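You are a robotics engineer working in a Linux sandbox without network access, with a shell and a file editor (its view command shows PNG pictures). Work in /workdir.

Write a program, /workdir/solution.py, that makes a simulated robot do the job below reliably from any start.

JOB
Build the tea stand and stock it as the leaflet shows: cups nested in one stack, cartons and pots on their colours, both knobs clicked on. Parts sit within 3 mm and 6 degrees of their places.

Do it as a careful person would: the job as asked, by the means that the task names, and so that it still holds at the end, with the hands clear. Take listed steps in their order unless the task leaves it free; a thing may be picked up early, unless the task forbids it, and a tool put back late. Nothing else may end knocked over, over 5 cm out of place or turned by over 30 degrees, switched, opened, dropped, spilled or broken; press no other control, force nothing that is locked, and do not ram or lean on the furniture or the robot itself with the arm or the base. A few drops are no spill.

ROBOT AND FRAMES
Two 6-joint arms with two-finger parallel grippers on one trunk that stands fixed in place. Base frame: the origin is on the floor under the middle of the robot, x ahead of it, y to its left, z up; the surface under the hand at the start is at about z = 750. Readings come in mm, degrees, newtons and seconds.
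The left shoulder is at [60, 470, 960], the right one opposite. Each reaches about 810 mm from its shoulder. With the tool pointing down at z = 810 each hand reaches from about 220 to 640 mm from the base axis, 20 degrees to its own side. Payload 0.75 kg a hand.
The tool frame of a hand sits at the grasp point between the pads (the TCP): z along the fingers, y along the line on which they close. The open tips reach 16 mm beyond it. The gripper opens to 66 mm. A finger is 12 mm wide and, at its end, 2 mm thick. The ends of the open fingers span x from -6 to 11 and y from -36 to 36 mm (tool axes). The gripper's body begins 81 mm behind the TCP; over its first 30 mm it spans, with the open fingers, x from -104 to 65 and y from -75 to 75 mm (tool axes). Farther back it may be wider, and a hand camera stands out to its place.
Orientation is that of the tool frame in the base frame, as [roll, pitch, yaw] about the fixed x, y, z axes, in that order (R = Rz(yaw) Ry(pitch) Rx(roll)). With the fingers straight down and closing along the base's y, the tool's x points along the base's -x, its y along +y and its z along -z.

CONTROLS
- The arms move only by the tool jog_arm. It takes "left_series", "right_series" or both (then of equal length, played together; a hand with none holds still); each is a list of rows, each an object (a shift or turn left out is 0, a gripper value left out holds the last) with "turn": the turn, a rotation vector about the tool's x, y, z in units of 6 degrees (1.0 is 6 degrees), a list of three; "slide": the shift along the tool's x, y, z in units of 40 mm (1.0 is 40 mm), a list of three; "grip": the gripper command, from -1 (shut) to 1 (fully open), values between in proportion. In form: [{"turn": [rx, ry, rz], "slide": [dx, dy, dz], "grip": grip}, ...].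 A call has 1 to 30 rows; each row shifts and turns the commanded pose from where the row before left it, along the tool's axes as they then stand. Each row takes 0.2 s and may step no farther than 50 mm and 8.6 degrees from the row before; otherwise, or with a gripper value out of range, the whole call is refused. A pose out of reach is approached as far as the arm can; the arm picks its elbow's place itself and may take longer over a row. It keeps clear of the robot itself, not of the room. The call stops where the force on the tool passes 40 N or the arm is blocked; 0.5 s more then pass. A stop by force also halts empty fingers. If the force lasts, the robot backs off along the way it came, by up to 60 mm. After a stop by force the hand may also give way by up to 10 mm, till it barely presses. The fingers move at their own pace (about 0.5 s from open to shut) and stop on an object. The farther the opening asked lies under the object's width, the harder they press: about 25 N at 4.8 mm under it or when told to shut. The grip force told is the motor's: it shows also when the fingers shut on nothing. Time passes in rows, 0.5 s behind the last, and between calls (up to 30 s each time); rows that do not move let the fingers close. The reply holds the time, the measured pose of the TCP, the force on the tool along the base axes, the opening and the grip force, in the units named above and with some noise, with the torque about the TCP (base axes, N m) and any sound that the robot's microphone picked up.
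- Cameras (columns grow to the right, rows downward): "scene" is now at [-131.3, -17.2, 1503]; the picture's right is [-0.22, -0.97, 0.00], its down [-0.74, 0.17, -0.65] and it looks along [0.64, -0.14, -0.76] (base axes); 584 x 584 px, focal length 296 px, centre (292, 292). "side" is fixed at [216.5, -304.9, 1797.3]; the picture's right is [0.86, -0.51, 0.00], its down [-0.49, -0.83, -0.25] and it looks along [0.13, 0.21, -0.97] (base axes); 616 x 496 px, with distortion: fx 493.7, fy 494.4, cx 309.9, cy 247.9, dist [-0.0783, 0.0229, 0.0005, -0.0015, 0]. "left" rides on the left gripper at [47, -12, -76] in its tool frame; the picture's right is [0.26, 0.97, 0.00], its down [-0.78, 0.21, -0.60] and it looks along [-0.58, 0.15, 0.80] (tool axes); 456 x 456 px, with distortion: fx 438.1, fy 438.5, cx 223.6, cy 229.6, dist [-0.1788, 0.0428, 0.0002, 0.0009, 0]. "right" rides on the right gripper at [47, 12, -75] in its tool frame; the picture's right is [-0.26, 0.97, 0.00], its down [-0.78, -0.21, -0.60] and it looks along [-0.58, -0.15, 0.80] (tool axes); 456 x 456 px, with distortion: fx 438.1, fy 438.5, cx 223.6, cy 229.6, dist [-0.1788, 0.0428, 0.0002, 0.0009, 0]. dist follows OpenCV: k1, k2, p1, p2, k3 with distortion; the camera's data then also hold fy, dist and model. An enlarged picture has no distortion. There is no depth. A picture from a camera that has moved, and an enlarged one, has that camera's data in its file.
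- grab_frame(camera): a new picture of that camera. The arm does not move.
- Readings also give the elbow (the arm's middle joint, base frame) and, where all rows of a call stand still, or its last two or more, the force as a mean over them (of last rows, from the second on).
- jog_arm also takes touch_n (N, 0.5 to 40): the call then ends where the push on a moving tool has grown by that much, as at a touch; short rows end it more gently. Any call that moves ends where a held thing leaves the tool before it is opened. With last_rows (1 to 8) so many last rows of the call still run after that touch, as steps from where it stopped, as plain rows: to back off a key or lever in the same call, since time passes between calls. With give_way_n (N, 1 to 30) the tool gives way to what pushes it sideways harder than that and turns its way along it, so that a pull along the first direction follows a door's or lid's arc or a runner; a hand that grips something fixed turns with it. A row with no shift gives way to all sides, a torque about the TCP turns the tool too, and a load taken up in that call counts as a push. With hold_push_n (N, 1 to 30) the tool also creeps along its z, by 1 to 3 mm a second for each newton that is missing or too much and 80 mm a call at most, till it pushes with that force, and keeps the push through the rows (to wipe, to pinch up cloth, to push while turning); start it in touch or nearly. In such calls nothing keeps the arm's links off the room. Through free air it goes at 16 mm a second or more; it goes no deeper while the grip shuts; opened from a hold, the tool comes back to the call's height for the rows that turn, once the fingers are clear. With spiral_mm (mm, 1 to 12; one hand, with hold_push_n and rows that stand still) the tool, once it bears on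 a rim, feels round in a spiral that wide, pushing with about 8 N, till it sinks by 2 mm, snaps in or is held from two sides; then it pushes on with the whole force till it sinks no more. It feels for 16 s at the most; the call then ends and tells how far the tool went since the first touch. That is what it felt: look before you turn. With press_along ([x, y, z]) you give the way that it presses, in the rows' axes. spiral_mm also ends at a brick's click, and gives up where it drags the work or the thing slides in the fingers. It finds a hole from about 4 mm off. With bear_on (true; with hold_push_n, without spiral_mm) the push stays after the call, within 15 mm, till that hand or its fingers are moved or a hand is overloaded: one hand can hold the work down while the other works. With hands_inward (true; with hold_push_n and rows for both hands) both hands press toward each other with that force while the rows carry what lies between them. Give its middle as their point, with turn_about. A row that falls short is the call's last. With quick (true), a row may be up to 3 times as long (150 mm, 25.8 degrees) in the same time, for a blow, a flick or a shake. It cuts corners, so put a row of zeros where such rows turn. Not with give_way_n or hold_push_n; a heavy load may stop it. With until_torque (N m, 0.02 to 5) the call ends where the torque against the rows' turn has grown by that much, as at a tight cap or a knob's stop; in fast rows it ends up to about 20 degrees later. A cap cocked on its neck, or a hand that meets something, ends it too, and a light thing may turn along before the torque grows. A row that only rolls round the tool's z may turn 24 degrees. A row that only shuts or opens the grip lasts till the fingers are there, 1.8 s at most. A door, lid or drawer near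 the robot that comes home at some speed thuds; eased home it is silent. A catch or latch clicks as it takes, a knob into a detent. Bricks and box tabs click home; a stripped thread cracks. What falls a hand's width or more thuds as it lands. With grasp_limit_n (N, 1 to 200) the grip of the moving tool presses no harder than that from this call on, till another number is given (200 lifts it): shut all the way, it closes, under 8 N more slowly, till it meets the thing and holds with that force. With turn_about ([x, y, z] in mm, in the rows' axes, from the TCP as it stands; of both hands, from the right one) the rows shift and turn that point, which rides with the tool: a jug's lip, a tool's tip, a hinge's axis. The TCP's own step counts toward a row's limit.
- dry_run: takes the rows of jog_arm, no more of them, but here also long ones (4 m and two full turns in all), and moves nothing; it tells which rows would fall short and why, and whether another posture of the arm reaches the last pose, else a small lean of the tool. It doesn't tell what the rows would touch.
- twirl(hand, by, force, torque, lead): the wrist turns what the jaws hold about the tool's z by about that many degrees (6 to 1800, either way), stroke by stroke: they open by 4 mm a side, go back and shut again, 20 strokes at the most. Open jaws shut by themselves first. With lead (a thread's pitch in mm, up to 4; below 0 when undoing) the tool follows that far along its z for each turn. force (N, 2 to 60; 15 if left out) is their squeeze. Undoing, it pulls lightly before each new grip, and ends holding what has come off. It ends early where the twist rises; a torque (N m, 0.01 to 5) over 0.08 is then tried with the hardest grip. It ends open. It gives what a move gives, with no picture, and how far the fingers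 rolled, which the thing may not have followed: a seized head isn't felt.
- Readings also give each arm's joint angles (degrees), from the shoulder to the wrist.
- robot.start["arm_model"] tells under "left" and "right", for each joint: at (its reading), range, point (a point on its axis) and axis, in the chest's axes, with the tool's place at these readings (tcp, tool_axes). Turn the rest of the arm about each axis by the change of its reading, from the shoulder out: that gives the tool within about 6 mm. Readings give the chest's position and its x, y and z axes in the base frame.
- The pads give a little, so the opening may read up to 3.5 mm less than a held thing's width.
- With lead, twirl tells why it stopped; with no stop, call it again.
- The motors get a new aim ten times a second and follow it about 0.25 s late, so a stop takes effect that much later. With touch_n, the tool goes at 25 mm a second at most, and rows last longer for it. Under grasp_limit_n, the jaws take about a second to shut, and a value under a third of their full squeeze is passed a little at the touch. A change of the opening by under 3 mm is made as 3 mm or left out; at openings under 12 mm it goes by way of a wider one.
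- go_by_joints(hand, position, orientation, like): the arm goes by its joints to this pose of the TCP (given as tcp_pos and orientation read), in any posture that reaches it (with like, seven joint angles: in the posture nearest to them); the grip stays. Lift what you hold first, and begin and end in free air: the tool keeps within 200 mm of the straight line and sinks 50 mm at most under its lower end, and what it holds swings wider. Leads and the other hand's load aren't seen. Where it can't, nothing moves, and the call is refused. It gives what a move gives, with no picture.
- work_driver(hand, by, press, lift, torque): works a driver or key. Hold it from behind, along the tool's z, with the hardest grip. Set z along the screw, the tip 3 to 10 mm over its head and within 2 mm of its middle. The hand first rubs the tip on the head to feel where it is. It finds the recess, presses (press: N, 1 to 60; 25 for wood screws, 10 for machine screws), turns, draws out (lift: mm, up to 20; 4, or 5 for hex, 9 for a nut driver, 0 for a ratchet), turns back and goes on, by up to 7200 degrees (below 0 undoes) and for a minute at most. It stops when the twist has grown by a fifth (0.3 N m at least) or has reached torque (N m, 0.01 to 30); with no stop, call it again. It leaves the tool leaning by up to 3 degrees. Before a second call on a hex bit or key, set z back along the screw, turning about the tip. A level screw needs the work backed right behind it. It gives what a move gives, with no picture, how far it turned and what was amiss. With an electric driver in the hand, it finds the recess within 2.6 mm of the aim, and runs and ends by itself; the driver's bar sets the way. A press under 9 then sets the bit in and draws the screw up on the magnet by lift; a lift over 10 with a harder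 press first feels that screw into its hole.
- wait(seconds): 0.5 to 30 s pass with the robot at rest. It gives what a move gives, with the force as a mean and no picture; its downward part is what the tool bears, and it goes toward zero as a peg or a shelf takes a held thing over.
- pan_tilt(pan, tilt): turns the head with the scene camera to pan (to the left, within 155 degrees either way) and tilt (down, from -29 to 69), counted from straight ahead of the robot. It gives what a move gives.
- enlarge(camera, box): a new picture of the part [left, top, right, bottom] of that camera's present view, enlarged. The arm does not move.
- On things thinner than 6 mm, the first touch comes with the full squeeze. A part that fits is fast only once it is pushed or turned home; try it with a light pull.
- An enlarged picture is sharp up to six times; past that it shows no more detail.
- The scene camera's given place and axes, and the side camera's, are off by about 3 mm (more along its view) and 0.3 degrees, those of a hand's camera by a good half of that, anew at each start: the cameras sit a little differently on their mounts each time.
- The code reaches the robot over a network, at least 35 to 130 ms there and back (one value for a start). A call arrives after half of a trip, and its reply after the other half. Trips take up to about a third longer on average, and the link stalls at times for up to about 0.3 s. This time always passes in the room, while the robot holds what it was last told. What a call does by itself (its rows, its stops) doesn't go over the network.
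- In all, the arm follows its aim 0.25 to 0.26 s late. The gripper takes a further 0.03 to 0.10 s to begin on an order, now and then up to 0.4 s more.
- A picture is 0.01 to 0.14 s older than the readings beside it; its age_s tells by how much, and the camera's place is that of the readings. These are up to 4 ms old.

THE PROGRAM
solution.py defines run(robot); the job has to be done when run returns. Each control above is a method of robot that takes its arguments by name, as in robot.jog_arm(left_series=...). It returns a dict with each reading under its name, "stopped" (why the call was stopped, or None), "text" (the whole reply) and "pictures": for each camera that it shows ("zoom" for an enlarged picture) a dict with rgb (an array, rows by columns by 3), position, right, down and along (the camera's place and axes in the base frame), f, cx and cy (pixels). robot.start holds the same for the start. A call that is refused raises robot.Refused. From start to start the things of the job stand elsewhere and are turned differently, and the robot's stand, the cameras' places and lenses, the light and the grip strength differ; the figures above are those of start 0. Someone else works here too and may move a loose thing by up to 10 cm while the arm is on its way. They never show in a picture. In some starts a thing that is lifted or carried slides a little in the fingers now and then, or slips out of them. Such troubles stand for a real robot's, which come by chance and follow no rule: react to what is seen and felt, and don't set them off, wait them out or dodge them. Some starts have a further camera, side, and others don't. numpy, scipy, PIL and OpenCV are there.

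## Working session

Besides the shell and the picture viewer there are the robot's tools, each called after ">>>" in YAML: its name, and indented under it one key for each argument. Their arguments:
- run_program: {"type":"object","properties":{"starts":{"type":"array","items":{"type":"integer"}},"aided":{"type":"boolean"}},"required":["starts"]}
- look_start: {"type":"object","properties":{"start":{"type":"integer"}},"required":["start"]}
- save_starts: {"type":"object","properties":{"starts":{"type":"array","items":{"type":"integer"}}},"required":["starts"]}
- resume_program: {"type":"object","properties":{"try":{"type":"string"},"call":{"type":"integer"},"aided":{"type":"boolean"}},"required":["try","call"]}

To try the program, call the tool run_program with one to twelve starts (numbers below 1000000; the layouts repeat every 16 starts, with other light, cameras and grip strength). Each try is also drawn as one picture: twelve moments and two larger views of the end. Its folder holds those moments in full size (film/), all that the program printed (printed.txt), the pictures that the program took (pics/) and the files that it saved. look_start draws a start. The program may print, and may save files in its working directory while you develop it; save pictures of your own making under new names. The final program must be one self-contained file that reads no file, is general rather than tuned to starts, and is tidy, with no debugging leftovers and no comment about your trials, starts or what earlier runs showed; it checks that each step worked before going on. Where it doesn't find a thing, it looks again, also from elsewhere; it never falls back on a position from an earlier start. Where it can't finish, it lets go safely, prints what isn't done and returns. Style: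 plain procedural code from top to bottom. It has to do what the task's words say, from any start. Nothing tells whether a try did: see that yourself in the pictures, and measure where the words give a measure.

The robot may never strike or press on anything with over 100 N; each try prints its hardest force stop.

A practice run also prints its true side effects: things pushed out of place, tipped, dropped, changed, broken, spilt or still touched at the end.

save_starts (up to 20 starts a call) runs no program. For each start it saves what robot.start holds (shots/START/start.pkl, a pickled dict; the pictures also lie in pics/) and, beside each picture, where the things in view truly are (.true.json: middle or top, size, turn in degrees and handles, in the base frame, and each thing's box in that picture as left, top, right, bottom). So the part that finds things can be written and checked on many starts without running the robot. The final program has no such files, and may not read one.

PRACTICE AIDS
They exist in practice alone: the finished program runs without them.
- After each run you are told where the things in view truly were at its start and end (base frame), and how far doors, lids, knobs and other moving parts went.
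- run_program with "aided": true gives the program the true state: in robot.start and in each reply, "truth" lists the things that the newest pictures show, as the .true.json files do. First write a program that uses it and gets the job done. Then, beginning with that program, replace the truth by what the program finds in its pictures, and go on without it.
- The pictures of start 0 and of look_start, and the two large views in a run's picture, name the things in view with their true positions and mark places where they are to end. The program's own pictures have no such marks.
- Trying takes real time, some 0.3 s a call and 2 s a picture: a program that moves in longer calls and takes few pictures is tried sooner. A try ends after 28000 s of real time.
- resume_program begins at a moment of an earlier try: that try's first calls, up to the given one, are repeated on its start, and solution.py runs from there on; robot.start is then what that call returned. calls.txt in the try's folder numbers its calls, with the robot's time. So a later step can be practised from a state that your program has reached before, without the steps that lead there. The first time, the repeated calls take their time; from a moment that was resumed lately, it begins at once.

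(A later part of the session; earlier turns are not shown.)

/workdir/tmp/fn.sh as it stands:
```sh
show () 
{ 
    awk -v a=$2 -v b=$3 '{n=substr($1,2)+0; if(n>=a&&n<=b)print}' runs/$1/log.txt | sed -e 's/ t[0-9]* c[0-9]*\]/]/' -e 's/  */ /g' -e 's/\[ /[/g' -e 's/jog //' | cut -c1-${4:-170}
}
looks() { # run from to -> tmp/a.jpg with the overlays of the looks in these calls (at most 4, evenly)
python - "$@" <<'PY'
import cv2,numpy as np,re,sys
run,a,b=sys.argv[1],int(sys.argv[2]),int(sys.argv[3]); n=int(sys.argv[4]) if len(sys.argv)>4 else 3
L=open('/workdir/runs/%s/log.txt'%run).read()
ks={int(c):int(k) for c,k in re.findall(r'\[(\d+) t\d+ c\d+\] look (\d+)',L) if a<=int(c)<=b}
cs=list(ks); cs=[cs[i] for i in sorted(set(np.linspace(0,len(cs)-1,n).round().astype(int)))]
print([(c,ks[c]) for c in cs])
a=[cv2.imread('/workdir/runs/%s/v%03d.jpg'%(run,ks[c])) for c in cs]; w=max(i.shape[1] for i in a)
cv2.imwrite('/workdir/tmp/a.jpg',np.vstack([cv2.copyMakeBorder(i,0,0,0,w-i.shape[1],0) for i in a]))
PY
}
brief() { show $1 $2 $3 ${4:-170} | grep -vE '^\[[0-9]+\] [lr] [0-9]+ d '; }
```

>>> run_program:
  starts: [33,34,35,36,37,38,41,42,43,44,45,47]

```text
start 33: the program ran to its end; ended at 1860 s after 1790 calls; force stops 0; side effects: caddy cup1 broken; picture: runs/038_start33/film.png
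truly, at the start (base frame, mm): stand base middle [566.0, -49.0, 768.0], turned -89.0 degrees; long wall middle [473.0, -50.0, 783.0], turned -89.0 degrees; long wall middle [420.0, -51.0, 783.0], turned -89.0 degrees; short divider middle [620.0, -253.0, 788.0], turned -89.0 degrees; short divider middle [620.0, -293.0, 788.0], turned -89.0 degrees; tall end panel middle [620.0, -333.0, 833.0], turned -89.0 degrees; tall end panel middle [621.0, -373.0, 833.0], turned -89.0 degrees; top rail middle [669.0, -48.0, 776.0], turned -89.0 degrees; small tea cup middle [432.0, 265.0, 786.0], turned -89.0 degrees; small tea cup middle [534.0, 293.0, 786.0], turned -93.0 degrees; small tea cup middle [653.0, 290.0, 786.0], turned 34.0 degrees; small tea cup middle [428.0, 172.0, 786.0], turned -89.0 degrees; small tea cup middle [523.0, 173.0, 786.0], turned -89.0 degrees; tea carton middle [513.0, -317.0, 794.0], turned -26.0 degrees; tea carton middle [499.0, -375.0, 794.0], turned -89.0 degrees; tea carton middle [498.0, -255.0, 794.0], turned -89.0 degrees
truly, at the end (base frame, mm): stand base middle [567.0, -49.0, 768.0], turned -89.0 degrees; long wall middle [525.0, -50.0, 801.0], turned -89.0 degrees; long wall middle [609.0, -49.0, 801.0], turned -90.0 degrees; short divider middle [566.0, -4.0, 814.0], turned -89.0 degrees; short divider middle [567.0, -94.0, 814.0], turned -89.0 degrees; tall end panel middle [621.0, -333.0, 833.0], turned -89.0 degrees; tall end panel middle [621.0, -373.0, 833.0], turned -89.0 degrees; top rail middle [691.0, -545.0, 755.0], turned -149.0 degrees; small tea cup middle [418.0, 271.0, 786.0], turned -110.0 degrees; small tea cup middle [596.0, 68.0, 858.0], turned -84.0 degrees; small tea cup middle [563.0, 68.0, 832.0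], turned -14.0 degrees; small tea cup middle [573.0, 68.0, 840.0], turned -121.0 degrees; small tea cup middle [583.0, 68.0, 848.0], turned -84.0 degrees; tea carton middle [567.0, -21.0, 812.0], turned 90.0 degrees; tea carton middle [567.0, -48.0, 812.0], turned 91.0 degrees; tea carton middle [568.0, -75.0, 812.0], turned 91.0 degrees
ERR call cap

start 34: the program ran to its end; ended at 1322 s after 1220 calls; force stops 0; side effects: none; picture: runs/038_start34/film.png
truly, at the start (base frame, mm): stand base middle [481.0, -142.0, 768.0], turned -90.0 degrees; long wall middle [388.0, -142.0, 783.0], turned -90.0 degrees; long wall middle [335.0, -142.0, 783.0], turned -90.0 degrees; short divider middle [533.0, -347.0, 788.0], turned -90.0 degrees; short divider middle [533.0, -387.0, 788.0], turned -90.0 degrees; tall end panel middle [534.0, -427.0, 833.0], turned -90.0 degrees; tall end panel middle [534.0, -467.0, 833.0], turned -90.0 degrees; top rail middle [584.0, -141.0, 776.0], turned -90.0 degrees; small tea cup middle [319.0, 178.0, 786.0], turned 171.0 degrees; small tea cup middle [450.0, 200.0, 786.0], turned 152.0 degrees; small tea cup middle [542.0, 196.0, 786.0], turned 6.0 degrees; small tea cup middle [345.0, 80.0, 786.0], turned -90.0 degrees; small tea cup middle [440.0, 80.0, 786.0], turned -90.0 degrees; tea carton middle [336.0, -462.0, 794.0], turned 58.0 degrees; tea carton middle [350.0, -526.0, 789.0], turned -91.0 degrees; tea carton middle [411.0, -347.0, 794.0], turned -90.0 degrees
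truly, at the end (base frame, mm): stand base middle [480.0, -143.0, 768.0], turned -89.0 degrees; long wall middle [437.0, -144.0, 801.0], turned -89.0 degrees; long wall middle [521.0, -142.0, 801.0], turned -89.0 degrees; short divider middle [478.0, -98.0, 814.0], turned -89.0 degrees; short divider middle [480.0, -188.0, 814.0], turned -89.0 degrees; tall end panel middle [534.0, -427.0, 833.0], turned -90.0 degrees; tall end panel middle [534.0, -467.0, 833.0], turned -90.0 degrees; top rail middle [441.0, -591.0, 755.0], turned 0.0 degrees; small tea cup middle [319.0, 178.0, 786.0], turned 171.0 degrees; small tea cup middle [405.0, 147.0, 786.0], turned 153.0 degrees; small tea cup middle [311.0, -540.0, 776.0], turned -70.0 degrees; small tea cup middle [290.0, -536.0, 778.0], turned -113.0 degrees; small tea cup middle [476.0, -53.0, 804.0], turned -90.0 degrees; tea carton middle [479.0, -116.0, 812.0], turned 92.0 degrees; tea carton middle [479.0, -144.0, 812.0], turned 91.0 degrees; tea carton middle [479.0, -170.0, 812.0], turned -89.0 degrees
Not done: the place of the cup at [-90.   0.  31.] on the base is not filled.
Not done: the place of the cup at [-90.   0.  45.] on the base is not filled.
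Not done: the place of the cup at [-90.   0.  58.] on the base is not filled.
Not done: the place of the cup at [-90.   0.  71.] on the base is not filled.
Not done: the place of the panel at [-135.    0.   26.] on the base is not filled.
Not done: the place of the panel at [135.   0.  26.] on the base is not filled.
Not done: the place of the rail at [  0.   0. 161.] on the base is not filled.
Not done: the place of the knob at [135.   0. 171.] on the base is not filled.
Not done: the place of the knob at [-135.    0.  171.] on the base is not filled.

start 35: the program ran to its end; ended at 1931 s after 1896 calls; force stops 0; side effects: none; picture: runs/038_start35/film.png
truly, at the start (base frame, mm): stand base middle [471.0, 13.0, 768.0], turned -89.0 degrees; long wall middle [378.0, 13.0, 783.0], turned -89.0 degrees; long wall middle [325.0, 12.0, 783.0], turned -89.0 degrees; short divider middle [524.0, -191.0, 788.0], turned -89.0 degrees; short divider middle [524.0, -231.0, 788.0], turned -89.0 degrees; tall end panel middle [524.0, -271.0, 833.0], turned -89.0 degrees; tall end panel middle [525.0, -311.0, 833.0], turned -89.0 degrees; top rail middle [574.0, 14.0, 776.0], turned -89.0 degrees; small tea cup middle [337.0, 327.0, 786.0], turned -89.0 degrees; small tea cup middle [437.0, 328.0, 786.0], turned -89.0 degrees; small tea cup middle [539.0, 340.0, 786.0], turned 78.0 degrees; small tea cup middle [333.0, 234.0, 786.0], turned -89.0 degrees; small tea cup middle [428.0, 235.0, 786.0], turned -89.0 degrees; tea carton middle [420.0, -241.0, 794.0], turned 98.0 degrees; tea carton middle [417.0, -323.0, 794.0], turned 116.0 degrees; tea carton middle [402.0, -192.0, 794.0], turned -89.0 degrees
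truly, at the end (base frame, mm): stand base middle [470.0, 13.0, 768.0], turned -89.0 degrees; long wall middle [428.0, 13.0, 801.0], turned -89.0 degrees; long wall middle [512.0, 14.0, 801.0], turned -89.0 degrees; short divider middle [469.0, 58.0, 814.0], turned -89.0 degrees; short divider middle [470.0, -32.0, 814.0], turned -89.0 degrees; tall end panel middle [468.0, 148.0, 859.0], turned 91.0 degrees; tall end panel middle [472.0, -122.0, 860.0], turned -89.0 degrees; top rail middle [470.0, 12.0, 921.0], turned -89.0 degrees; small tea cup middle [470.0, 103.0, 859.0], turned -11.0 degrees; small tea cup middle [470.0, 103.0, 830.0], turned -149.0 degrees; small tea cup middle [470.0, 103.0, 804.0], turned 31.0 degrees; small tea cup middle [470.0, 103.0, 846.0], turned -11.0 degrees; small tea cup middle [470.0, 103.0, 817.0], turned -131.0 degrees; tea carton middle [470.0, 40.0, 812.0], turned -89.0 degrees; tea carton middle [469.0, 13.0, 812.0], turned -90.0 degrees; tea carton middle [471.0, -14.0, 812.0], turned -89.0 degrees

start 36: the program ran to its end; ended at 1450 s after 1433 calls; force stops 0; side effects: caddy cup5 is still touched; picture: runs/038_start36/film.png
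truly, at the start (base frame, mm): stand base middle [534.0, 10.0, 768.0], turned -90.0 degrees; long wall middle [441.0, 10.0, 783.0], turned -90.0 degrees; long wall middle [388.0, 10.0, 783.0], turned -90.0 degrees; short divider middle [585.0, -195.0, 788.0], turned -90.0 degrees; short divider middle [585.0, -235.0, 788.0], turned -90.0 degrees; tall end panel middle [585.0, -275.0, 833.0], turned -90.0 degrees; tall end panel middle [585.0, -315.0, 833.0], turned -90.0 degrees; top rail middle [637.0, 10.0, 776.0], turned -90.0 degrees; small tea cup middle [403.0, 325.0, 786.0], turned -90.0 degrees; small tea cup middle [503.0, 325.0, 786.0], turned -90.0 degrees; small tea cup middle [632.0, 348.0, 786.0], turned -171.0 degrees; small tea cup middle [412.0, 218.0, 786.0], turned 105.0 degrees; small tea cup middle [493.0, 232.0, 786.0], turned -90.0 degrees; tea carton middle [463.0, -255.0, 794.0], turned -90.0 degrees; tea carton middle [479.0, -322.0, 794.0], turned 141.0 degrees; tea carton middle [482.0, -192.0, 794.0], turned 135.0 degrees
truly, at the end (base frame, mm): stand base middle [534.0, 10.0, 768.0], turned -90.0 degrees; long wall middle [491.0, 10.0, 801.0], turned -90.0 degrees; long wall middle [575.0, 10.0, 801.0], turned -90.0 degrees; short divider middle [533.0, 55.0, 814.0], turned 90.0 degrees; short divider middle [533.0, -35.0, 814.0], turned -90.0 degrees; tall end panel middle [585.0, -275.0, 833.0], turned -90.0 degrees; tall end panel middle [585.0, -315.0, 833.0], turned -90.0 degrees; top rail middle [495.0, 502.0, 755.0], turned -151.0 degrees; small tea cup middle [403.0, 325.0, 786.0], turned -90.0 degrees; small tea cup middle [503.0, 325.0, 786.0], turned -90.0 degrees; small tea cup middle [532.0, 101.0, 804.0], turned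 -178.0 degrees; small tea cup middle [532.0, 101.0, 817.0], turned 74.0 degrees; small tea cup middle [533.0, 102.0, 892.0], turned -35.0 degrees; tea carton middle [534.0, 37.0, 812.0], turned 89.0 degrees; tea carton middle [534.0, 10.0, 812.0], turned -91.0 degrees; tea carton middle [535.0, -17.0, 812.0], turned -90.0 degrees
ERR call cap

start 37: the program ran to its end; ended at 1637 s after 1669 calls; force stops 0; side effects: none; picture: runs/038_start37/film.png
truly, at the start (base frame, mm): stand base middle [516.0, -138.0, 768.0], turned -91.0 degrees; long wall middle [423.0, -135.0, 783.0], turned -91.0 degrees; long wall middle [370.0, -134.0, 783.0], turned -91.0 degrees; short divider middle [562.0, -344.0, 788.0], turned -91.0 degrees; short divider middle [561.0, -384.0, 788.0], turned -91.0 degrees; tall end panel middle [560.0, -424.0, 833.0], turned -91.0 degrees; tall end panel middle [559.0, -464.0, 833.0], turned -91.0 degrees; top rail middle [619.0, -140.0, 776.0], turned -91.0 degrees; small tea cup middle [412.0, 204.0, 786.0], turned 165.0 degrees; small tea cup middle [493.0, 178.0, 786.0], turned -91.0 degrees; small tea cup middle [607.0, 189.0, 786.0], turned 53.0 degrees; small tea cup middle [363.0, 84.0, 786.0], turned 170.0 degrees; small tea cup middle [470.0, 79.0, 786.0], turned 51.0 degrees; tea carton middle [438.0, -401.0, 794.0], turned -91.0 degrees; tea carton middle [437.0, -461.0, 794.0], turned -91.0 degrees; tea carton middle [440.0, -341.0, 794.0], turned -91.0 degrees
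truly, at the end (base frame, mm): stand base middle [516.0, -138.0, 768.0], turned -92.0 degrees; long wall middle [474.0, -136.0, 801.0], turned -92.0 degrees; long wall middle [558.0, -138.0, 801.0], turned -92.0 degrees; short divider middle [517.0, -92.0, 814.0], turned -91.0 degrees; short divider middle [514.0, -182.0, 814.0], turned -91.0 degrees; tall end panel middle [519.0, -3.0, 859.0], turned -92.0 degrees; tall end panel middle [512.0, -272.0, 859.0], turned -92.0 degrees; top rail middle [516.0, -137.0, 921.0], turned -91.0 degrees; small tea cup middle [511.0, -47.0, 835.0], turned 116.0 degrees; small tea cup middle [508.0, -47.0, 850.0], turned -5.0 degrees; small tea cup middle [516.0, -47.0, 807.0], turned 5.0 degrees; small tea cup middle [514.0, -47.0, 820.0], turned -157.0 degrees; small tea cup middle [505.0, -46.0, 866.0], turned 97.0 degrees; tea carton middle [516.0, -111.0, 812.0], turned 89.0 degrees; tea carton middle [517.0, -137.0, 812.0], turned -92.0 degrees; tea carton middle [514.0, -165.0, 812.0], turned 88.0 degrees
In doubt: the cup 1 is not seen exactly in its place.

start 38: the program ran to its end; ended at 2190 s after 2248 calls; force stops 0; side effects: caddy cup4 broken; picture: runs/038_start38/film.png
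truly, at the start (base frame, mm): stand base middle [479.0, -45.0, 768.0], turned -91.0 degrees; long wall middle [386.0, -44.0, 783.0], turned -91.0 degrees; long wall middle [333.0, -44.0, 783.0], turned -91.0 degrees; short divider middle [528.0, -251.0, 788.0], turned -91.0 degrees; short divider middle [528.0, -291.0, 788.0], turned -91.0 degrees; tall end panel middle [528.0, -331.0, 833.0], turned -91.0 degrees; tall end panel middle [527.0, -371.0, 833.0], turned -91.0 degrees; top rail middle [582.0, -46.0, 776.0], turned -91.0 degrees; small tea cup middle [352.0, 271.0, 786.0], turned -91.0 degrees; small tea cup middle [452.0, 270.0, 786.0], turned -91.0 degrees; small tea cup middle [552.0, 269.0, 786.0], turned -91.0 degrees; small tea cup middle [346.0, 178.0, 786.0], turned -91.0 degrees; small tea cup middle [441.0, 177.0, 786.0], turned -91.0 degrees; tea carton middle [304.0, -60.0, 794.0], turned 178.0 degrees; tea carton middle [405.0, -370.0, 794.0], turned -91.0 degrees; tea carton middle [423.0, -247.0, 794.0], turned 83.0 degrees
truly, at the end (base frame, mm): stand base middle [478.0, -46.0, 768.0], turned -91.0 degrees; long wall middle [520.0, -47.0, 801.0], turned -91.0 degrees; long wall middle [436.0, -46.0, 801.0], turned -91.0 degrees; short divider middle [479.0, -1.0, 814.0], turned -91.0 degrees; short divider middle [477.0, -91.0, 814.0], turned -91.0 degrees; tall end panel middle [481.0, 89.0, 860.0], turned 89.0 degrees; tall end panel middle [475.0, -181.0, 859.0], turned -91.0 degrees; top rail middle [478.0, -46.0, 921.0], turned 88.0 degrees; small tea cup middle [482.0, 45.0, 853.0], turned -137.0 degrees; small tea cup middle [482.0, 45.0, 804.0], turned -66.0 degrees; small tea cup middle [482.0, 45.0, 840.0], turned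 -48.0 degrees; small tea cup middle [482.0, 45.0, 858.0], turned -138.0 degrees; small tea cup middle [482.0, 45.0, 821.0], turned -102.0 degrees; tea carton middle [479.0, -19.0, 812.0], turned -91.0 degrees; tea carton middle [479.0, -46.0, 812.0], turned 89.0 degrees; tea carton middle [477.0, -73.0, 812.0], turned 89.0 degrees
In doubt: the cup 2 is not seen exactly in its place.
In doubt: the cup 5 is not seen exactly in its place.
In doubt: the cup 3 is not seen exactly in its place.
In doubt: the cup 1 is not seen exactly in its place.

start 41: the program ran to its end; ended at 1663 s after 1467 calls; force stops 0; side effects: none; picture: runs/038_start41/film.png
truly, at the start (base frame, mm): stand base middle [484.0, 37.0, 768.0], turned -90.0 degrees; long wall middle [391.0, 37.0, 783.0], turned -90.0 degrees; long wall middle [338.0, 37.0, 783.0], turned -90.0 degrees; short divider middle [535.0, -168.0, 788.0], turned -90.0 degrees; short divider middle [535.0, -208.0, 788.0], turned -90.0 degrees; tall end panel middle [535.0, -248.0, 833.0], turned -90.0 degrees; tall end panel middle [535.0, -288.0, 833.0], turned -90.0 degrees; top rail middle [587.0, 37.0, 776.0], turned -90.0 degrees; small tea cup middle [328.0, 368.0, 786.0], turned 17.0 degrees; small tea cup middle [453.0, 352.0, 786.0], turned -90.0 degrees; small tea cup middle [553.0, 352.0, 786.0], turned -90.0 degrees; small tea cup middle [348.0, 259.0, 786.0], turned -90.0 degrees; small tea cup middle [443.0, 259.0, 786.0], turned -90.0 degrees; tea carton middle [413.0, -228.0, 794.0], turned -90.0 degrees; tea carton middle [413.0, -288.0, 794.0], turned -90.0 degrees; tea carton middle [434.0, -173.0, 794.0], turned -72.0 degrees
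truly, at the end (base frame, mm): stand base middle [483.0, 38.0, 768.0], turned -90.0 degrees; long wall middle [441.0, 37.0, 801.0], turned -90.0 degrees; long wall middle [525.0, 38.0, 801.0], turned -90.0 degrees; short divider middle [483.0, 82.0, 814.0], turned -89.0 degrees; short divider middle [483.0, -7.0, 814.0], turned -89.0 degrees; tall end panel middle [535.0, -248.0, 833.0], turned -90.0 degrees; tall end panel middle [535.0, -288.0, 833.0], turned -90.0 degrees; top rail middle [445.0, 486.0, 755.0], turned 179.0 degrees; small tea cup middle [205.0, 267.0, 26.0], turned 92.0 degrees; small tea cup middle [341.0, 386.0, 791.0], turned -33.0 degrees; small tea cup middle [481.0, 128.0, 804.0], turned 42.0 degrees; small tea cup middle [219.0, 268.0, 28.0], turned 96.0 degrees; small tea cup middle [341.0, 382.0, 804.0], turned -51.0 degrees; tea carton middle [484.0, 66.0, 812.0], turned -90.0 degrees; tea carton middle [484.0, 39.0, 812.0], turned -90.0 degrees; tea carton middle [484.0, 11.0, 812.0], turned 90.0 degrees
Not done: the place of the cup at [-90.   0.  58.] on the base is not filled.
Not done: the place of the cup at [-90.   0.  71.] on the base is not filled.
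Not done: the place of the panel at [-135.    0.   26.] on the base is not filled.
Not done: the place of the panel at [135.   0.  26.] on the base is not filled.
Not done: the place of the rail at [  0.   0. 161.] on the base is not filled.
Not done: the place of the knob at [135.   0. 171.] on the base is not filled.
Not done: the place of the knob at [-135.    0.  171.] on the base is not filled.

start 42: the program ran to its end; ended at 610 s after 543 calls; force stops 0; side effects: caddy wall2 is still touched; caddy wall2 does not stay where it was left; picture: runs/038_start42/film.png
truly, at the start (base frame, mm): stand base middle [534.0, -90.0, 768.0], turned -90.0 degrees; long wall middle [441.0, -90.0, 783.0], turned -90.0 degrees; long wall middle [388.0, -90.0, 783.0], turned -90.0 degrees; short divider middle [585.0, -295.0, 788.0], turned -90.0 degrees; short divider middle [585.0, -335.0, 788.0], turned -90.0 degrees; tall end panel middle [585.0, -375.0, 833.0], turned -90.0 degrees; tall end panel middle [585.0, -415.0, 833.0], turned -90.0 degrees; top rail middle [637.0, -90.0, 776.0], turned -90.0 degrees; small tea cup middle [371.0, 228.0, 786.0], turned -56.0 degrees; small tea cup middle [503.0, 225.0, 786.0], turned -90.0 degrees; small tea cup middle [602.0, 193.0, 786.0], turned -73.0 degrees; small tea cup middle [398.0, 132.0, 786.0], turned -90.0 degrees; small tea cup middle [493.0, 132.0, 786.0], turned -90.0 degrees; tea carton middle [450.0, -380.0, 794.0], turned 90.0 degrees; tea carton middle [387.0, -416.0, 794.0], turned 8.0 degrees; tea carton middle [463.0, -295.0, 794.0], turned -90.0 degrees
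truly, at the end (base frame, mm): stand base middle [509.0, -67.0, 768.0], turned -91.0 degrees; long wall middle [595.0, -91.0, 770.0], turned -91.0 degrees; long wall middle [387.0, -90.0, 805.0], turned -90.0 degrees; short divider middle [585.0, -295.0, 788.0], turned -90.0 degrees; short divider middle [585.0, -335.0, 788.0], turned -90.0 degrees; tall end panel middle [585.0, -375.0, 833.0], turned -90.0 degrees; tall end panel middle [585.0, -415.0, 833.0], turned -90.0 degrees; top rail middle [491.0, -585.0, 755.0], turned 150.0 degrees; small tea cup middle [371.0, 228.0, 786.0], turned -56.0 degrees; small tea cup middle [503.0, 225.0, 786.0], turned -90.0 degrees; small tea cup middle [602.0, 193.0, 786.0], turned -73.0 degrees; small tea cup middle [398.0, 132.0, 786.0], turned -90.0 degrees; small tea cup middle [493.0, 132.0, 786.0], turned -90.0 degrees; tea carton middle [450.0, -380.0, 794.0], turned 90.0 degrees; tea carton middle [387.0, -416.0, 794.0], turned 8.0 degrees; tea carton middle [463.0, -295.0, 794.0], turned -90.0 degrees
ERR call cap

start 43: the program ran to its end; ended at 1704 s after 1598 calls; force stops 0; side effects: caddy cup1 broken; picture: runs/038_start43/film.png
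truly, at the start (base frame, mm): stand base middle [484.0, 60.0, 768.0], turned -90.0 degrees; long wall middle [391.0, 60.0, 783.0], turned -90.0 degrees; long wall middle [338.0, 60.0, 783.0], turned -90.0 degrees; short divider middle [535.0, -145.0, 788.0], turned -90.0 degrees; short divider middle [535.0, -185.0, 788.0], turned -90.0 degrees; tall end panel middle [535.0, -225.0, 833.0], turned -90.0 degrees; tall end panel middle [535.0, -265.0, 833.0], turned -90.0 degrees; top rail middle [587.0, 60.0, 776.0], turned -90.0 degrees; small tea cup middle [353.0, 375.0, 786.0], turned -90.0 degrees; small tea cup middle [445.0, 401.0, 786.0], turned -87.0 degrees; small tea cup middle [565.0, 354.0, 786.0], turned 74.0 degrees; small tea cup middle [348.0, 282.0, 786.0], turned -90.0 degrees; small tea cup middle [443.0, 282.0, 786.0], turned -90.0 degrees; tea carton middle [413.0, -205.0, 794.0], turned -90.0 degrees; tea carton middle [413.0, -265.0, 794.0], turned -90.0 degrees; tea carton middle [413.0, -145.0, 794.0], turned -90.0 degrees
truly, at the end (base frame, mm): stand base middle [483.0, 61.0, 768.0], turned -90.0 degrees; long wall middle [442.0, 61.0, 801.0], turned -90.0 degrees; long wall middle [526.0, 61.0, 801.0], turned -90.0 degrees; short divider middle [484.0, 106.0, 814.0], turned 90.0 degrees; short divider middle [484.0, 16.0, 814.0], turned -90.0 degrees; tall end panel middle [535.0, -225.0, 833.0], turned -90.0 degrees; tall end panel middle [535.0, -265.0, 833.0], turned -90.0 degrees; top rail middle [442.0, 554.0, 755.0], turned -150.0 degrees; small tea cup middle [345.0, 381.0, 786.0], turned -89.0 degrees; small tea cup middle [488.0, 151.0, 824.0], turned -22.0 degrees; small tea cup middle [484.0, 151.0, 809.0], turned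 135.0 degrees; small tea cup middle [492.0, 151.0, 836.0], turned 69.0 degrees; small tea cup middle [442.0, 286.0, 786.0], turned -86.0 degrees; tea carton middle [484.0, 88.0, 812.0], turned -90.0 degrees; tea carton middle [484.0, 61.0, 812.0], turned -89.0 degrees; tea carton middle [484.0, 33.0, 812.0], turned -89.0 degrees
In doubt: the cup 5 is not seen exactly in its place.
In doubt: the cup 1 is not seen exactly in its place.
Not done: the place of the cup at [-90.   0.  58.] on the base is not filled.
Not done: the place of the cup at [-90.   0.  71.] on the base is not filled.
Not done: the place of the panel at [-135.    0.   26.] on the base is not filled.
Not done: the place of the panel at [135.   0.  26.] on the base is not filled.
Not done: the place of the rail at [  0.   0. 161.] on the base is not filled.
Not done: the place of the knob at [135.   0. 171.] on the base is not filled.
Not done: the place of the knob at [-135.    0.  171.] on the base is not filled.

start 44: the program ran to its end; ended at 1265 s after 1148 calls; force stops 0; side effects: none; picture: runs/038_start44/film.png
truly, at the start (base frame, mm): stand base middle [533.0, -56.0, 768.0], turned 91.0 degrees; long wall middle [441.0, -40.0, 783.0], turned -90.0 degrees; long wall middle [388.0, -40.0, 783.0], turned -90.0 degrees; short divider middle [585.0, -245.0, 788.0], turned -90.0 degrees; short divider middle [585.0, -285.0, 788.0], turned -90.0 degrees; tall end panel middle [585.0, -325.0, 833.0], turned -90.0 degrees; tall end panel middle [585.0, -365.0, 833.0], turned -90.0 degrees; top rail middle [637.0, -40.0, 776.0], turned -90.0 degrees; small tea cup middle [383.0, 273.0, 786.0], turned 52.0 degrees; small tea cup middle [519.0, 282.0, 786.0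], turned -166.0 degrees; small tea cup middle [618.0, 263.0, 786.0], turned -81.0 degrees; small tea cup middle [389.0, 174.0, 786.0], turned 5.0 degrees; small tea cup middle [481.0, 162.0, 786.0], turned 16.0 degrees; tea carton middle [326.0, -68.0, 789.0], turned -5.0 degrees; tea carton middle [469.0, -301.0, 794.0], turned -118.0 degrees; tea carton middle [463.0, -245.0, 794.0], turned -90.0 degrees
truly, at the end (base frame, mm): stand base middle [533.0, -56.0, 768.0], turned 91.0 degrees; long wall middle [490.0, -57.0, 801.0], turned -89.0 degrees; long wall middle [574.0, -56.0, 801.0], turned -89.0 degrees; short divider middle [531.0, -11.0, 814.0], turned -89.0 degrees; short divider middle [533.0, -101.0, 814.0], turned -89.0 degrees; tall end panel middle [585.0, -325.0, 833.0], turned -90.0 degrees; tall end panel middle [585.0, -365.0, 833.0], turned -90.0 degrees; top rail middle [654.0, -489.0, 755.0], turned -120.0 degrees; small tea cup middle [383.0, 273.0, 786.0], turned 52.0 degrees; small tea cup middle [519.0, 282.0, 786.0], turned -166.0 degrees; small tea cup middle [618.0, 263.0, 786.0], turned -81.0 degrees; small tea cup middle [410.0, -6.0, 786.0], turned -43.0 degrees; small tea cup middle [481.0, 162.0, 786.0], turned 16.0 degrees; tea carton middle [533.0, -83.0, 812.0], turned 90.0 degrees; tea carton middle [532.0, -56.0, 812.0], turned 91.0 degrees; tea carton middle [533.0, -28.0, 812.0], turned -89.0 degrees
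Not done: the place of the cup at [-90.   0.  18.] on the base is not filled.
Not done: the place of the cup at [-90.   0.  31.] on the base is not filled.
Not done: the place of the cup at [-90.   0.  45.] on the base is not filled.
Not done: the place of the cup at [-90.   0.  58.] on the base is not filled.
Not done: the place of the cup at [-90.   0.  71.] on the base is not filled.
Not done: the place of the panel at [135.   0.  26.] on the base is not filled.
Not done: the place of the panel at [-135.    0.   26.] on the base is not filled.
Not done: the place of the rail at [  0.   0. 161.] on the base is not filled.
Not done: the place of the knob at [-135.    0.  171.] on the base is not filled.
Not done: the place of the knob at [135.   0. 171.] on the base is not filled.

start 45: the program ran to its end; ended at 1632 s after 1518 calls; force stops 0; side effects: caddy cup5 broken; picture: runs/038_start45/film.png
truly, at the start (base frame, mm): stand base middle [534.0, -32.0, 768.0], turned -90.0 degrees; long wall middle [441.0, -32.0, 783.0], turned -90.0 degrees; long wall middle [388.0, -32.0, 783.0], turned -90.0 degrees; short divider middle [585.0, -237.0, 788.0], turned -90.0 degrees; short divider middle [585.0, -277.0, 788.0], turned -90.0 degrees; tall end panel middle [585.0, -317.0, 833.0], turned -90.0 degrees; tall end panel middle [585.0, -357.0, 833.0], turned -90.0 degrees; top rail middle [637.0, -32.0, 776.0], turned -90.0 degrees; small tea cup middle [376.0, 274.0, 786.0], turned -123.0 degrees; small tea cup middle [503.0, 283.0, 786.0], turned -90.0 degrees; small tea cup middle [603.0, 283.0, 786.0], turned -90.0 degrees; small tea cup middle [398.0, 190.0, 786.0], turned -90.0 degrees; small tea cup middle [493.0, 190.0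, 786.0], turned -90.0 degrees; tea carton middle [502.0, -302.0, 794.0], turned -180.0 degrees; tea carton middle [463.0, -357.0, 794.0], turned -90.0 degrees; tea carton middle [429.0, -249.0, 794.0], turned -167.0 degrees
truly, at the end (base frame, mm): stand base middle [534.0, -32.0, 768.0], turned -90.0 degrees; long wall middle [493.0, -31.0, 801.0], turned -90.0 degrees; long wall middle [577.0, -31.0, 801.0], turned -90.0 degrees; short divider middle [534.0, 13.0, 814.0], turned -90.0 degrees; short divider middle [535.0, -76.0, 814.0], turned -90.0 degrees; tall end panel middle [585.0, -317.0, 833.0], turned -90.0 degrees; tall end panel middle [585.0, -357.0, 833.0], turned -90.0 degrees; top rail middle [490.0, -482.0, 755.0], turned -180.0 degrees; small tea cup middle [535.0, 58.0, 835.0], turned -97.0 degrees; small tea cup middle [535.0, 58.0, 848.0], turned 178.0 degrees; small tea cup middle [535.0, 58.0, 804.0], turned -120.0 degrees; small tea cup middle [535.0, 58.0, 820.0], turned -61.0 degrees; small tea cup middle [468.0, 204.0, 786.0], turned -92.0 degrees; tea carton middle [535.0, -4.0, 812.0], turned -90.0 degrees; tea carton middle [535.0, -31.0, 812.0], turned -90.0 degrees; tea carton middle [535.0, -58.0, 812.0], turned 90.0 degrees
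In doubt: the cup 3 is not seen exactly in its place.
In doubt: the cup 4 is not seen exactly in its place.
Not done: the place of the cup at [-90.   0.  71.] on the base is not filled.
Not done: the place of the panel at [-135.    0.   26.] on the base is not filled.
Not done: the place of the panel at [135.   0.  26.] on the base is not filled.
Not done: the place of the rail at [  0.   0. 161.] on the base is not filled.
Not done: the place of the knob at [135.   0. 171.] on the base is not filled.
Not done: the place of the knob at [-135.    0.  171.] on the base is not filled.

start 47: the program ran to its end; ended at 2148 s after 2042 calls; force stops 0; side effects: none; picture: runs/038_start47/film.png
truly, at the start (base frame, mm): stand base middle [518.0, 15.0, 768.0], turned -92.0 degrees; long wall middle [425.0, 17.0, 783.0], turned -92.0 degrees; long wall middle [372.0, 19.0, 783.0], turned -92.0 degrees; short divider middle [564.0, -191.0, 788.0], turned -92.0 degrees; short divider middle [562.0, -231.0, 788.0], turned -92.0 degrees; tall end panel middle [561.0, -271.0, 833.0], turned -92.0 degrees; tall end panel middle [560.0, -311.0, 833.0], turned -92.0 degrees; top rail middle [621.0, 12.0, 776.0], turned -92.0 degrees; small tea cup middle [387.0, 349.0, 786.0], turned 97.0 degrees; small tea cup middle [496.0, 331.0, 786.0], turned -92.0 degrees; small tea cup middle [579.0, 331.0, 786.0], turned -81.0 degrees; small tea cup middle [401.0, 253.0, 786.0], turned 14.0 degrees; small tea cup middle [483.0, 238.0, 786.0], turned -92.0 degrees; tea carton middle [458.0, -243.0, 794.0], turned -91.0 degrees; tea carton middle [438.0, -308.0, 794.0], turned -92.0 degrees; tea carton middle [442.0, -188.0, 794.0], turned -92.0 degrees
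truly, at the end (base frame, mm): stand base middle [511.0, 15.0, 768.0], turned -91.0 degrees; long wall middle [553.0, 15.0, 801.0], turned -91.0 degrees; long wall middle [469.0, 16.0, 801.0], turned -91.0 degrees; short divider middle [512.0, 61.0, 814.0], turned -91.0 degrees; short divider middle [511.0, -29.0, 814.0], turned -91.0 degrees; tall end panel middle [513.0, 151.0, 859.0], turned 89.0 degrees; tall end panel middle [510.0, -119.0, 859.0], turned -91.0 degrees; top rail middle [512.0, 16.0, 921.0], turned -91.0 degrees; small tea cup middle [513.0, 104.0, 846.0], turned 33.0 degrees; small tea cup middle [513.0, 105.0, 859.0], turned -21.0 degrees; small tea cup middle [513.0, 104.0, 804.0], turned -111.0 degrees; small tea cup middle [513.0, 104.0, 817.0], turned -39.0 degrees; small tea cup middle [513.0, 104.0, 833.0], turned -75.0 degrees; tea carton middle [512.0, 43.0, 812.0], turned -91.0 degrees; tea carton middle [511.0, 16.0, 812.0], turned -91.0 degrees; tea carton middle [512.0, -12.0, 812.0], turned 89.0 degrees
In doubt: the near wall is not seen exactly in its place.
Not done: the place of the knob at [-135.    0.  171.] on the base is not filled.
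```

```bash
cd /workdir; for s in 33 34 35 36 37 38 41 42 43 44 45 47; do echo -n "$s: "; grep -E 'FILL|ERR' runs/038_start$s/log.txt | sed -E 's/^\[([0-9]+) .*\] FILL [0-9]+ (...).* (T|F).*/\2\3\1/; s/.*ERR.*/ERR/' | tr '\n' ' '; echo; done
```

```text
33: walT160 walT223 divT370 divT451 greT575 redT702 yelT782 whiT855 blaT931 cupT1000 cupT1195 cupT1254 cupT1338 ERR 
34: walT159 walT224 divT303 divT381 greT457 redT529 yelT649 whiT716 blaT787 cupT886 cupF1212 
35: walT163 walT225 divT380 divT467 greT644 redT720 yelT794 whiT872 blaT946 cupT1013 cupT1170 cupT1228 cupT1287 cupT1386 panT1542 panT1647 raiT1718 knoT1803 knoT1889 
36: walT160 walT229 divT384 divT469 greT597 redT677 yelT753 whiT830 blaT907 cupT981 ERR 
37: walT161 walT226 divT311 divT399 greT471 redT542 yelT619 whiT690 blaT762 cupT863 cupT925 cupT988 cupT1051 cupT1174 panT1262 panT1352 raiT1422 knoT1575 knoT1661 
38: walT161 walT231 divT310 divT396 greT472 redT544 yelT613 whiT987 blaT1060 cupT1172 cupT1224 cupT1328 cupT1541 cupT1661 panT1820 panT1913 raiT1987 knoT2144 knoT2239 
41: walT168 walT229 divT382 divT471 greT546 redT619 yelT688 whiT752 blaT827 cupT976 cupT1097 cupT1154 cupF1463 
42: ERR 
43: walT155 walT215 divT364 divT455 greT529 redT603 yelT685 whiT759 blaT834 cupT981 cupT1041 cupT1251 cupF1589 
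44: walT159 walT222 divT293 divT375 yelT451 redT530 greT609 blaT676 whiT805 cupF1140 
45: walT158 walT219 divT298 divT382 greT505 redT578 yelT647 whiT720 blaT794 cupT864 cupT967 cupT1072 cupT1182 cupF1510 
47: walT158 walT223 divT380 divT467 greT594 redT672 yelT746 whiT820 blaT894 cupT993 cupT1100 cupT1158 cupT1311 cupT1370 panT1528 panT1628 raiT1705 knoT1846 knoF2038 
```

```bash
cd /workdir && . tmp/fn.sh; for s in 35 47 37; do echo == $s; awk '/PLAN cup/{p=1} /PLAN panel/{p=0} p' runs/038_start$s/log.txt | grep -E 'PLAN|PICK|ENTER|release|TAMP|AFTER|SETBACK' | sed -e 's/ t[0-9]* c[0-9]*\]/]/' -e 's/  */ /g' -e 's/\[ /[/g' -e 's/at \[0. 0. 58.\] w58//'| cut -c1-110; done
```

```text
== 35
[947] PLAN cup cup 5 left cost 0.6  along [0.38 0. -0.92]
[976] PICK cup 5 True 53.8
[1003] ENTER (0, 0) [1.73 -0.52 -1.18 -0.01 -0.02 0.04]
[1007] release [3.04 -0.61 -0.88 -0.58 -1.37 -0.3 ]
[1013] AFTER True [1. -0.34 0.07 -0.53 0.5 0. ]
[1014] PLAN cup cup 1 left cost 1.8  along [0.6 0.62 -0.51]
[1042] PICK cup 1 True 54.4
[1052] SETBACK
[1064] release [48.47 183.95 -30.89 0.75 -0.98 164.41]
[1069] AFTER True [0.04 -0.65 -0.52 -0.55 0.78 -0. ]
[1069] PLAN cup cup 4 left cost 2.0  along [0.19 -0.33 -0.92]
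[1094] PICK cup 4 False 54.4
[1097] SETBACK
[1107] release 
[1112] AFTER True [0.22 4.34 0.15 -0.47 0.08 -0. ]
[1112] PLAN cup cup 2 left cost 2.0  along [0.38 -0. -0.92]
[1138] PICK cup 2 True 53.8
[1161] ENTER (0, 0) [1.77 0.01 -1.11 0.28 -0.38 0.03]
[1164] release [1.01 0.52 -0.65 -0.07 0.81 -0.04]
[1170] AFTER True [0.92 1.07 1.12 -0.55 0.66 0. ]
[1171] PLAN cup cup 4 left cost 2.0  along [0.36 0.1 -0.93]
[1198] PICK cup 4 True 52.8
[1217] ENTER (0, 0) [1.89 0.39 1.48 0.36 0.47 -0.2 ]
[1221] release [-0.26 1.09 0.44 0.34 1.26 -0.17]
[1228] AFTER True [-0.51 0.52 -0.51 -0.32 0.58 0. ]
[1229] PLAN cup cup 1 left cost 1.6  along [-0.49 0.12 -0.86]
[1255] PICK cup 1 True 53.8
[1277] ENTER (0, 0) [-0.97 -0.74 1.06 -0.6 0.53 0.28]
[1281] release [-1.11 -0.43 1.27 -0.57 1.01 0.24]
[1287] AFTER True [0.37 0.55 1.17 0.75 0.47 0. ]
[1288] PLAN cup cup 3 left cost 2.0  along [0.1 -0.37 -0.92]
[1314] PICK cup 3 False 55.7
[1317] SETBACK
[1324] release 
[1330] AFTER True [-0.23 -0.57 -0.01 0.15 0.12 -0. ]
[1330] PLAN cup cup 3 left cost 2.0  along [-0.37 0.09 -0.92]
[1355] PICK cup 3 True 53.4
[1377] ENTER (0, 0) [-0.09 -1.11 0.33 -0.5 0.05 0.04]
[1380] release [-1.28 -1.16 1.83 -0.55 1.71 -0.01]
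[1386] AFTER True [0.13 0.48 0.11 0.37 0.13 0.01]
== 47
[895] PLAN cup cup 5 left cost 0.6  along [0.37 -0.11 -0.92]
[907] PICK cup 5 False 65.9
[934] PLAN cup cup 5 left cost 0.6  along [0.37 -0.11 -0.92]
[958] PICK cup 5 True 53.8
[983] ENTER (0, 0) [1.98 0.58 -1.01 -0.2 -0.25 0.17]
[987] release [1.67 -0.16 -1. -0.73 -0.07 0.05]
[993] AFTER True [0.85 -0.33 0.1 -0.64 0.24 -0. ]
[994] PLAN cup cup 4 left cost 2.0  along [0.26 -0.28 -0.92]
[1021] PICK cup 4 False 54.7
[1030] SETBACK
[1040] release [-0.27 0.44 0.06 -0.03 -0.35 0.24]
[1045] AFTER True [-1.11 -0.25 -0.01 -0.11 -0.21 0. ]
[1045] PLAN cup cup 1 left cost 2.0  along [0.37 0.08 -0.93]
[1068] PICK cup 1 True 54.7
[1090] ENTER (0, 0) [1.92 -1.09 1.48 0.14 -0.82 0. ]
[1094] release [-0.21 -0.07 0.82 0.08 0.36 -0.06]
[1100] AFTER True [0.21 0.21 0.61 0.14 0.73 -0.01]
[1101] PLAN cup cup 2 left cost 2.0  along [0.18 -0.34 -0.92]
[1129] PICK cup 2 True 53.4
[1150] ENTER (0, 0) [1.16 -0.48 -1.76 -0. 0.43 -0.34]
[1153] release [0.35 -0.39 -0.91 -0.23 0.54 -0.47]
[1158] AFTER True [-0.65 0.15 0.31 0.66 0.09 -0.01]
[1159] PLAN cup cup 4 left cost 2.0  along [0.37 0.08 -0.93]
[1187] PICK cup 4 False 54.4
[1190] SETBACK
[1198] release 
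[1203] AFTER True [-2.01 3.79 -0.13 -0.28 0.03 0. ]
[1203] PLAN cup cup 3 left cost 2.0  along [0.18 -0.34 -0.92]
[1229] PICK cup 3 True 54.4
[1238] SETBACK
[1250] release [-241.56 140.1 -58.41 -0.54 0.13 -30.37]
[1256] AFTER True [-0.25 -0.49 0.01 0.05 -0.26 0. ]
[1256] PLAN cup cup 3 left cost 2.0  along [0.34 0.17 -0.92]
[1280] PICK cup 3 True 51.8
[1300] ENTER (0, 0) [2.12 -0.78 2.57 0.34 0.21 0.09]
[1304] release [-1.61 0.11 1.77 0.64 1.37 0.1 ]
[1311] AFTER True [-0.93 0.84 0.81 -0.39 -0.14 0. ]
[1312] PLAN cup cup 4 left cost 2.0  along [-0.11 -0.37 -0.92]
[1339] PICK cup 4 True 51.8
[1359] ENTER (0, 0) [2.48 2.41 2.69 -0.53 0.18 0.01]
[1363] release [-1.89 1.05 2.01 -0.36 1.54 0.14]
[1370] AFTER True [-1.41 -1.03 -0.43 1.12 -0.26 -0.01]
== 37
[763] PLAN cup cup 3 left cost 0.8  along [0.61 -0.02 -0.79]
[774] PICK cup 3 False 66.0
[799] PLAN cup cup 3 left cost 0.8  along [0.61 -0.02 -0.79]
[827] PICK cup 3 True 53.0
[854] ENTER (0, 0) [1.1 -1.07 -1.17 0.03 -0.44 0.01]
[857] release [1.56 -1.54 -0.5 -0.12 -0.52 -0.03]
[863] AFTER True [1.15 0.07 0.19 -0.25 0.51 -0. ]
[864] PLAN cup cup 2 right cost 2.0  along [0.26 0.43 -0.87]
[894] PICK cup 2 True 54.9
[915] ENTER (0, 0) [1.56 -0.5 -1.23 -0.39 -0.77 -0.03]
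[919] release [3.18 -0.24 -1.34 0.1 -0.52 0.13]
[925] AFTER True [2.16 0.57 0.07 0.2 0.48 -0.01]
[926] PLAN cup cup 5 left cost 2.2  along [0.76 0.41 -0.51]
[956] PICK cup 5 True 53.6
[978] ENTER (0, 0) [-1.07 -0.83 -0.59 0.1 -0.18 0.22]
[982] release [0.37 -1.42 -1.46 0.03 -0.86 0.44]
[988] AFTER True [0.05 -0.58 -0.28 0.71 -0.33 0. ]
[989] PLAN cup cup 4 left cost 2.0  along [-0.25 -0.83 -0.5 ]
[1018] PICK cup 4 True 53.3
[1041] ENTER (0, 0) [-0.59 0.77 -0.06 -0.24 0.15 -0.18]
[1045] release [0.63 0.18 0.04 -0.21 -0.65 -0.28]
[1051] AFTER True [-0.38 0.07 0.57 -0.28 0.08 -0. ]
[1052] PLAN cup cup 1 left cost 2.3  along [-0.21 -0.68 -0.7 ]
[1078] PICK cup 1 True 53.0
[1100] ENTER (0, 0) [2.47 0.1 2.54 0.42 -0.45 0.02]
[1104] release [-1.16 0.95 2.19 0.42 0.95 -0.07]
[1110] AFTER True [-0.18 -0.22 2.05 -0.63 -0.71 0.01]
[1110] TAMP cup 1 [-0.18 -0.22 2.05 -0.63 -0.71 0.01]
[1128] AFTER True [0.11 -0.28 2.08 -0.98 -1.15 0.01]
[1128] TAMP cup 1 [0.11 -0.28 2.08 -0.98 -1.15 0.01]
[1153] AFTER True [-3.27 -2.02 6.45 3.72 -3.5 -0.18]
[1153] TAMP cup 1 [-3.27 -2.02 6.45 3.72 -3.5 -0.18]
[1174] AFTER True [-3.46 -7.55 7.73 11.04 -2.44 -0.12]
```

```bash
cd /workdir && . tmp/fn.sh; for s in 34 41 43 45; do echo == $s; awk '/PLAN cup/{p=1} /PLAN panel/{p=0} p' runs/038_start$s/log.txt | grep -E 'PLAN|PICK|ENTER|release|TAMP|AFTER|SETBACK' | sed -e 's/ t[0-9]* c[0-9]*\]/]/' -e 's/  */ /g' -e 's/\[ /[/g' -e 's/at \[0. 0. 58.\] w58//; s/PLAN cup //; s/cost //; s/(0, 0) //' | head -28 | cut -c1-90; done
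```

```text
== 34
[788] cup 4 left 0.8  along [0.61 0. -0.79]
[800] PICK cup 4 False 65.7
[827] cup 4 left 0.8  along [0.3 -0.53 -0.79]
[851] PICK cup 4 True 52.7
[877] ENTER [0.42 -0.04 -0.62 0.41 -0.81 0.05]
[880] release [1.98 -0.29 -0.26 0.4 -0.92 0.08]
[886] AFTER True [1.16 -0.89 -0.22 -1.04 0.24 -0. ]
[887] cup 1 right 1.9  along [0.19 0.33 -0.92]
[921] PICK cup 1 True 54.6
[942] ENTER [1.73 0.55 1.11 -0.08 -1.46 0.34]
[946] release [0.15 -0.21 3.91 0.05 -0.13 0.28]
[952] AFTER True [-1.91 -4.36 15.98 -2.77 1.14 0.06]
[952] cup 1 right 2.0  along [0.1 0.32 -0.94]
[961] PICK cup 1 False 53.9
[992] cup 2 right 2.2  along [0.15 0.59 -0.8 ]
[1020] PICK cup 2 True 54.6
[1040] ENTER [-0.08 -0.41 -0.97 -1.33 -0.5 -0.02]
[1043] release [1.04 -1.58 -1.28 -1.42 -1.02 0. ]
[1049] AFTER True [6.5 1.91 7.66 -7.68 10.2 0.32]
[1049] TAMP cup 2 [6.5 1.91 7.66 -7.68 10.2 0.32]
[1075] AFTER True [-2.57 4.05 -10.6 2.38 1.7 0.03]
[1108] None
[1137] None
[1166] None
[1194] cup 2 left 4.6  along [0.67 -0.4 -0.62]
[1212] PICK cup 2 False 65.7
== 41
[828] cup 4 left 0.6  along [0.37 0.1 -0.92]
[862] PICK cup 4 False 54.5
[865] SETBACK
[873] release 
[879] AFTER True [-1.72 4.32 -0.04 -0.73 0.16 -0.01]
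[879] cup 4 left 0.6  along [0.27 -0.28 -0.92]
[905] PICK cup 4 False 53.5
[908] SETBACK
[916] release 
[923] AFTER True [-0.1 -1.4 -0.07 0.44 0.42 -0. ]
[923] cup 5 left 0.6  along [-0.37 0.09 -0.92]
[948] PICK cup 5 True 55.0
[967] ENTER [-1. -0.32 -4.31 0.54 0.47 0.05]
[970] release [1.01 -0.1 -2.72 0.75 -0.15 -0.01]
[976] AFTER True [-0.38 -0.94 0.23 0.38 0.54 -0. ]
[977] cup 1 left 1.9  along [0.61 0.61 -0.51]
[1006] PICK cup 1 True 54.0
[1025] ENTER [-0.03 0.7 -1.2 0.33 0.31 0.12]
[1029] release [1.08 1.8 -0.53 0.58 -0.14 -0.23]
[1035] AFTER True [2.91 -4.52 4.88 -16.57 1.07 -0.29]
[1035] TAMP cup 1 [2.91 -4.52 4.88 -16.57 1.07 -0.29]
[1054] AFTER True [2.74 -2.21 5.03 -12.22 -2.23 0.25]
[1054] TAMP cup 1 [2.74 -2.21 5.03 -12.22 -2.23 0.25]
[1077] AFTER True [3.62 0.24 4.44 -10.61 -3.3 0.13]
[1077] TAMP cup 1 [3.62 0.24 4.44 -10.61 -3.3 0.13]
[1097] AFTER True [1.14 1.07 0.37 0.04 1.07 0.01]
[1098] cup 2 left 2.0  along [-0.38 -0. -0.92]
[1124] PICK cup 2 True 54.8
== 43
[835] cup 3 left 0.6  along [0.37 -0.1 -0.92]
[847] PICK cup 3 False 65.8
[875] cup 1 left 0.6  along [-0.33 0.19 -0.92]
[898] PICK cup 1 False 54.5
[905] SETBACK
[914] release [0.13 -0.94 -0.73 -0.04 0.01 0. ]
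[920] AFTER True [-1.49 2.44 0.01 -0.37 -0.22 0. ]
[920] cup 3 left 0.6  along [-0.38 -0. -0.92]
[947] PICK cup 3 True 54.0
[972] ENTER [-0.39 -0.73 -0.65 -0.14 -0.2 -0.01]
[975] release [-1.89 -1.07 0.32 -0.3 1.15 0. ]
[981] AFTER True [-0.71 0.32 0.39 -0.03 0.29 -0. ]
[982] cup 5 left 2.0  along [-0.37 0.09 -0.92]
[1008] PICK cup 5 True 54.7
[1031] ENTER [0.2 -0.7 -0.85 -0.4 -0.33 -0.05]
[1035] release [-1.31 -1.49 0.72 -0.15 1.67 0.02]
[1041] AFTER True [-1.32 -0.31 1.51 5.35 2.12 -0.2 ]
[1042] cup 2 left 1.2  along [-0.39 -0.01 -0.92]
[1068] PICK cup 2 False 54.2
[1071] SETBACK
[1080] release 
[1087] AFTER True [-1.76 1.57 -0.02 -0.11 -0.09 0. ]
[1087] cup 4 left 2.0  along [-0.33 -0.2 -0.92]
[1113] PICK cup 4 True 55.0
[1123] SETBACK
[1133] release [66.82 255.41 -43.8 0.1 1.09 -15.35]
[1138] AFTER True [-2.68 1.65 -0.14 -0. -0.36 0. ]
[1138] cup 4 left 2.0  along [-0.19 0.33 -0.93]
== 45
[795] cup 5 left 0.6  along [0.37 -0.1 -0.92]
[826] PICK cup 5 True 54.7
[854] ENTER [1.3 0.15 -0.74 -0.1 -0.22 0.18]
[858] release [2.18 -0.46 -1.12 -0.57 -0.72 0.08]
[864] AFTER True [0.19 -0.67 -0.03 -0.63 0.33 -0.01]
[865] cup 4 left 1.9  along [0.27 -0.27 -0.92]
[891] PICK cup 4 False 54.6
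[894] SETBACK
[903] release 
[908] AFTER True [-0.31 -9.04 0.21 0.08 0.09 0.04]
[908] cup 1 left 2.0  along [0.09 -0.37 -0.92]
[937] PICK cup 1 True 54.6
[958] ENTER [-0.33 0.12 -1.06 -0.13 1.11 0.17]
[961] release [-0.77 1.13 -0.35 -0.01 2.12 0.25]
[967] AFTER True [0.45 0.8 1.17 -0.66 0.73 -0. ]
[968] cup 2 left 1.9  along [0.19 -0.34 -0.92]
[996] PICK cup 2 False 55.1
[1007] ENTER [-1.79 -1.3 -0.45 -2.26 5.47 -0.8 ]
[1010] release [-2.92 -2.85 -0.5 -2.83 0.61 -0.84]
[1016] AFTER True [-2.53 -1.29 -0.08 0.17 -0.2 0. ]
[1016] cup 3 left 2.0  along [0.09 -0.38 -0.92]
[1041] PICK cup 3 True 53.7
[1062] ENTER [2.32 0.68 3.28 -0.43 -0.62 0.04]
[1066] release [0.35 -0.11 4.21 -0.63 -0.19 0.02]
[1072] AFTER True [-0.07 -0.19 1.25 0.17 0.21 -0. ]
[1073] cup 2 left 2.1  along [0.25 0.43 -0.87]
[1101] PICK cup 2 False 53.7
[1116] ENTER [-0.43 0.23 -1.49 0.45 -0.18 0.14]
```

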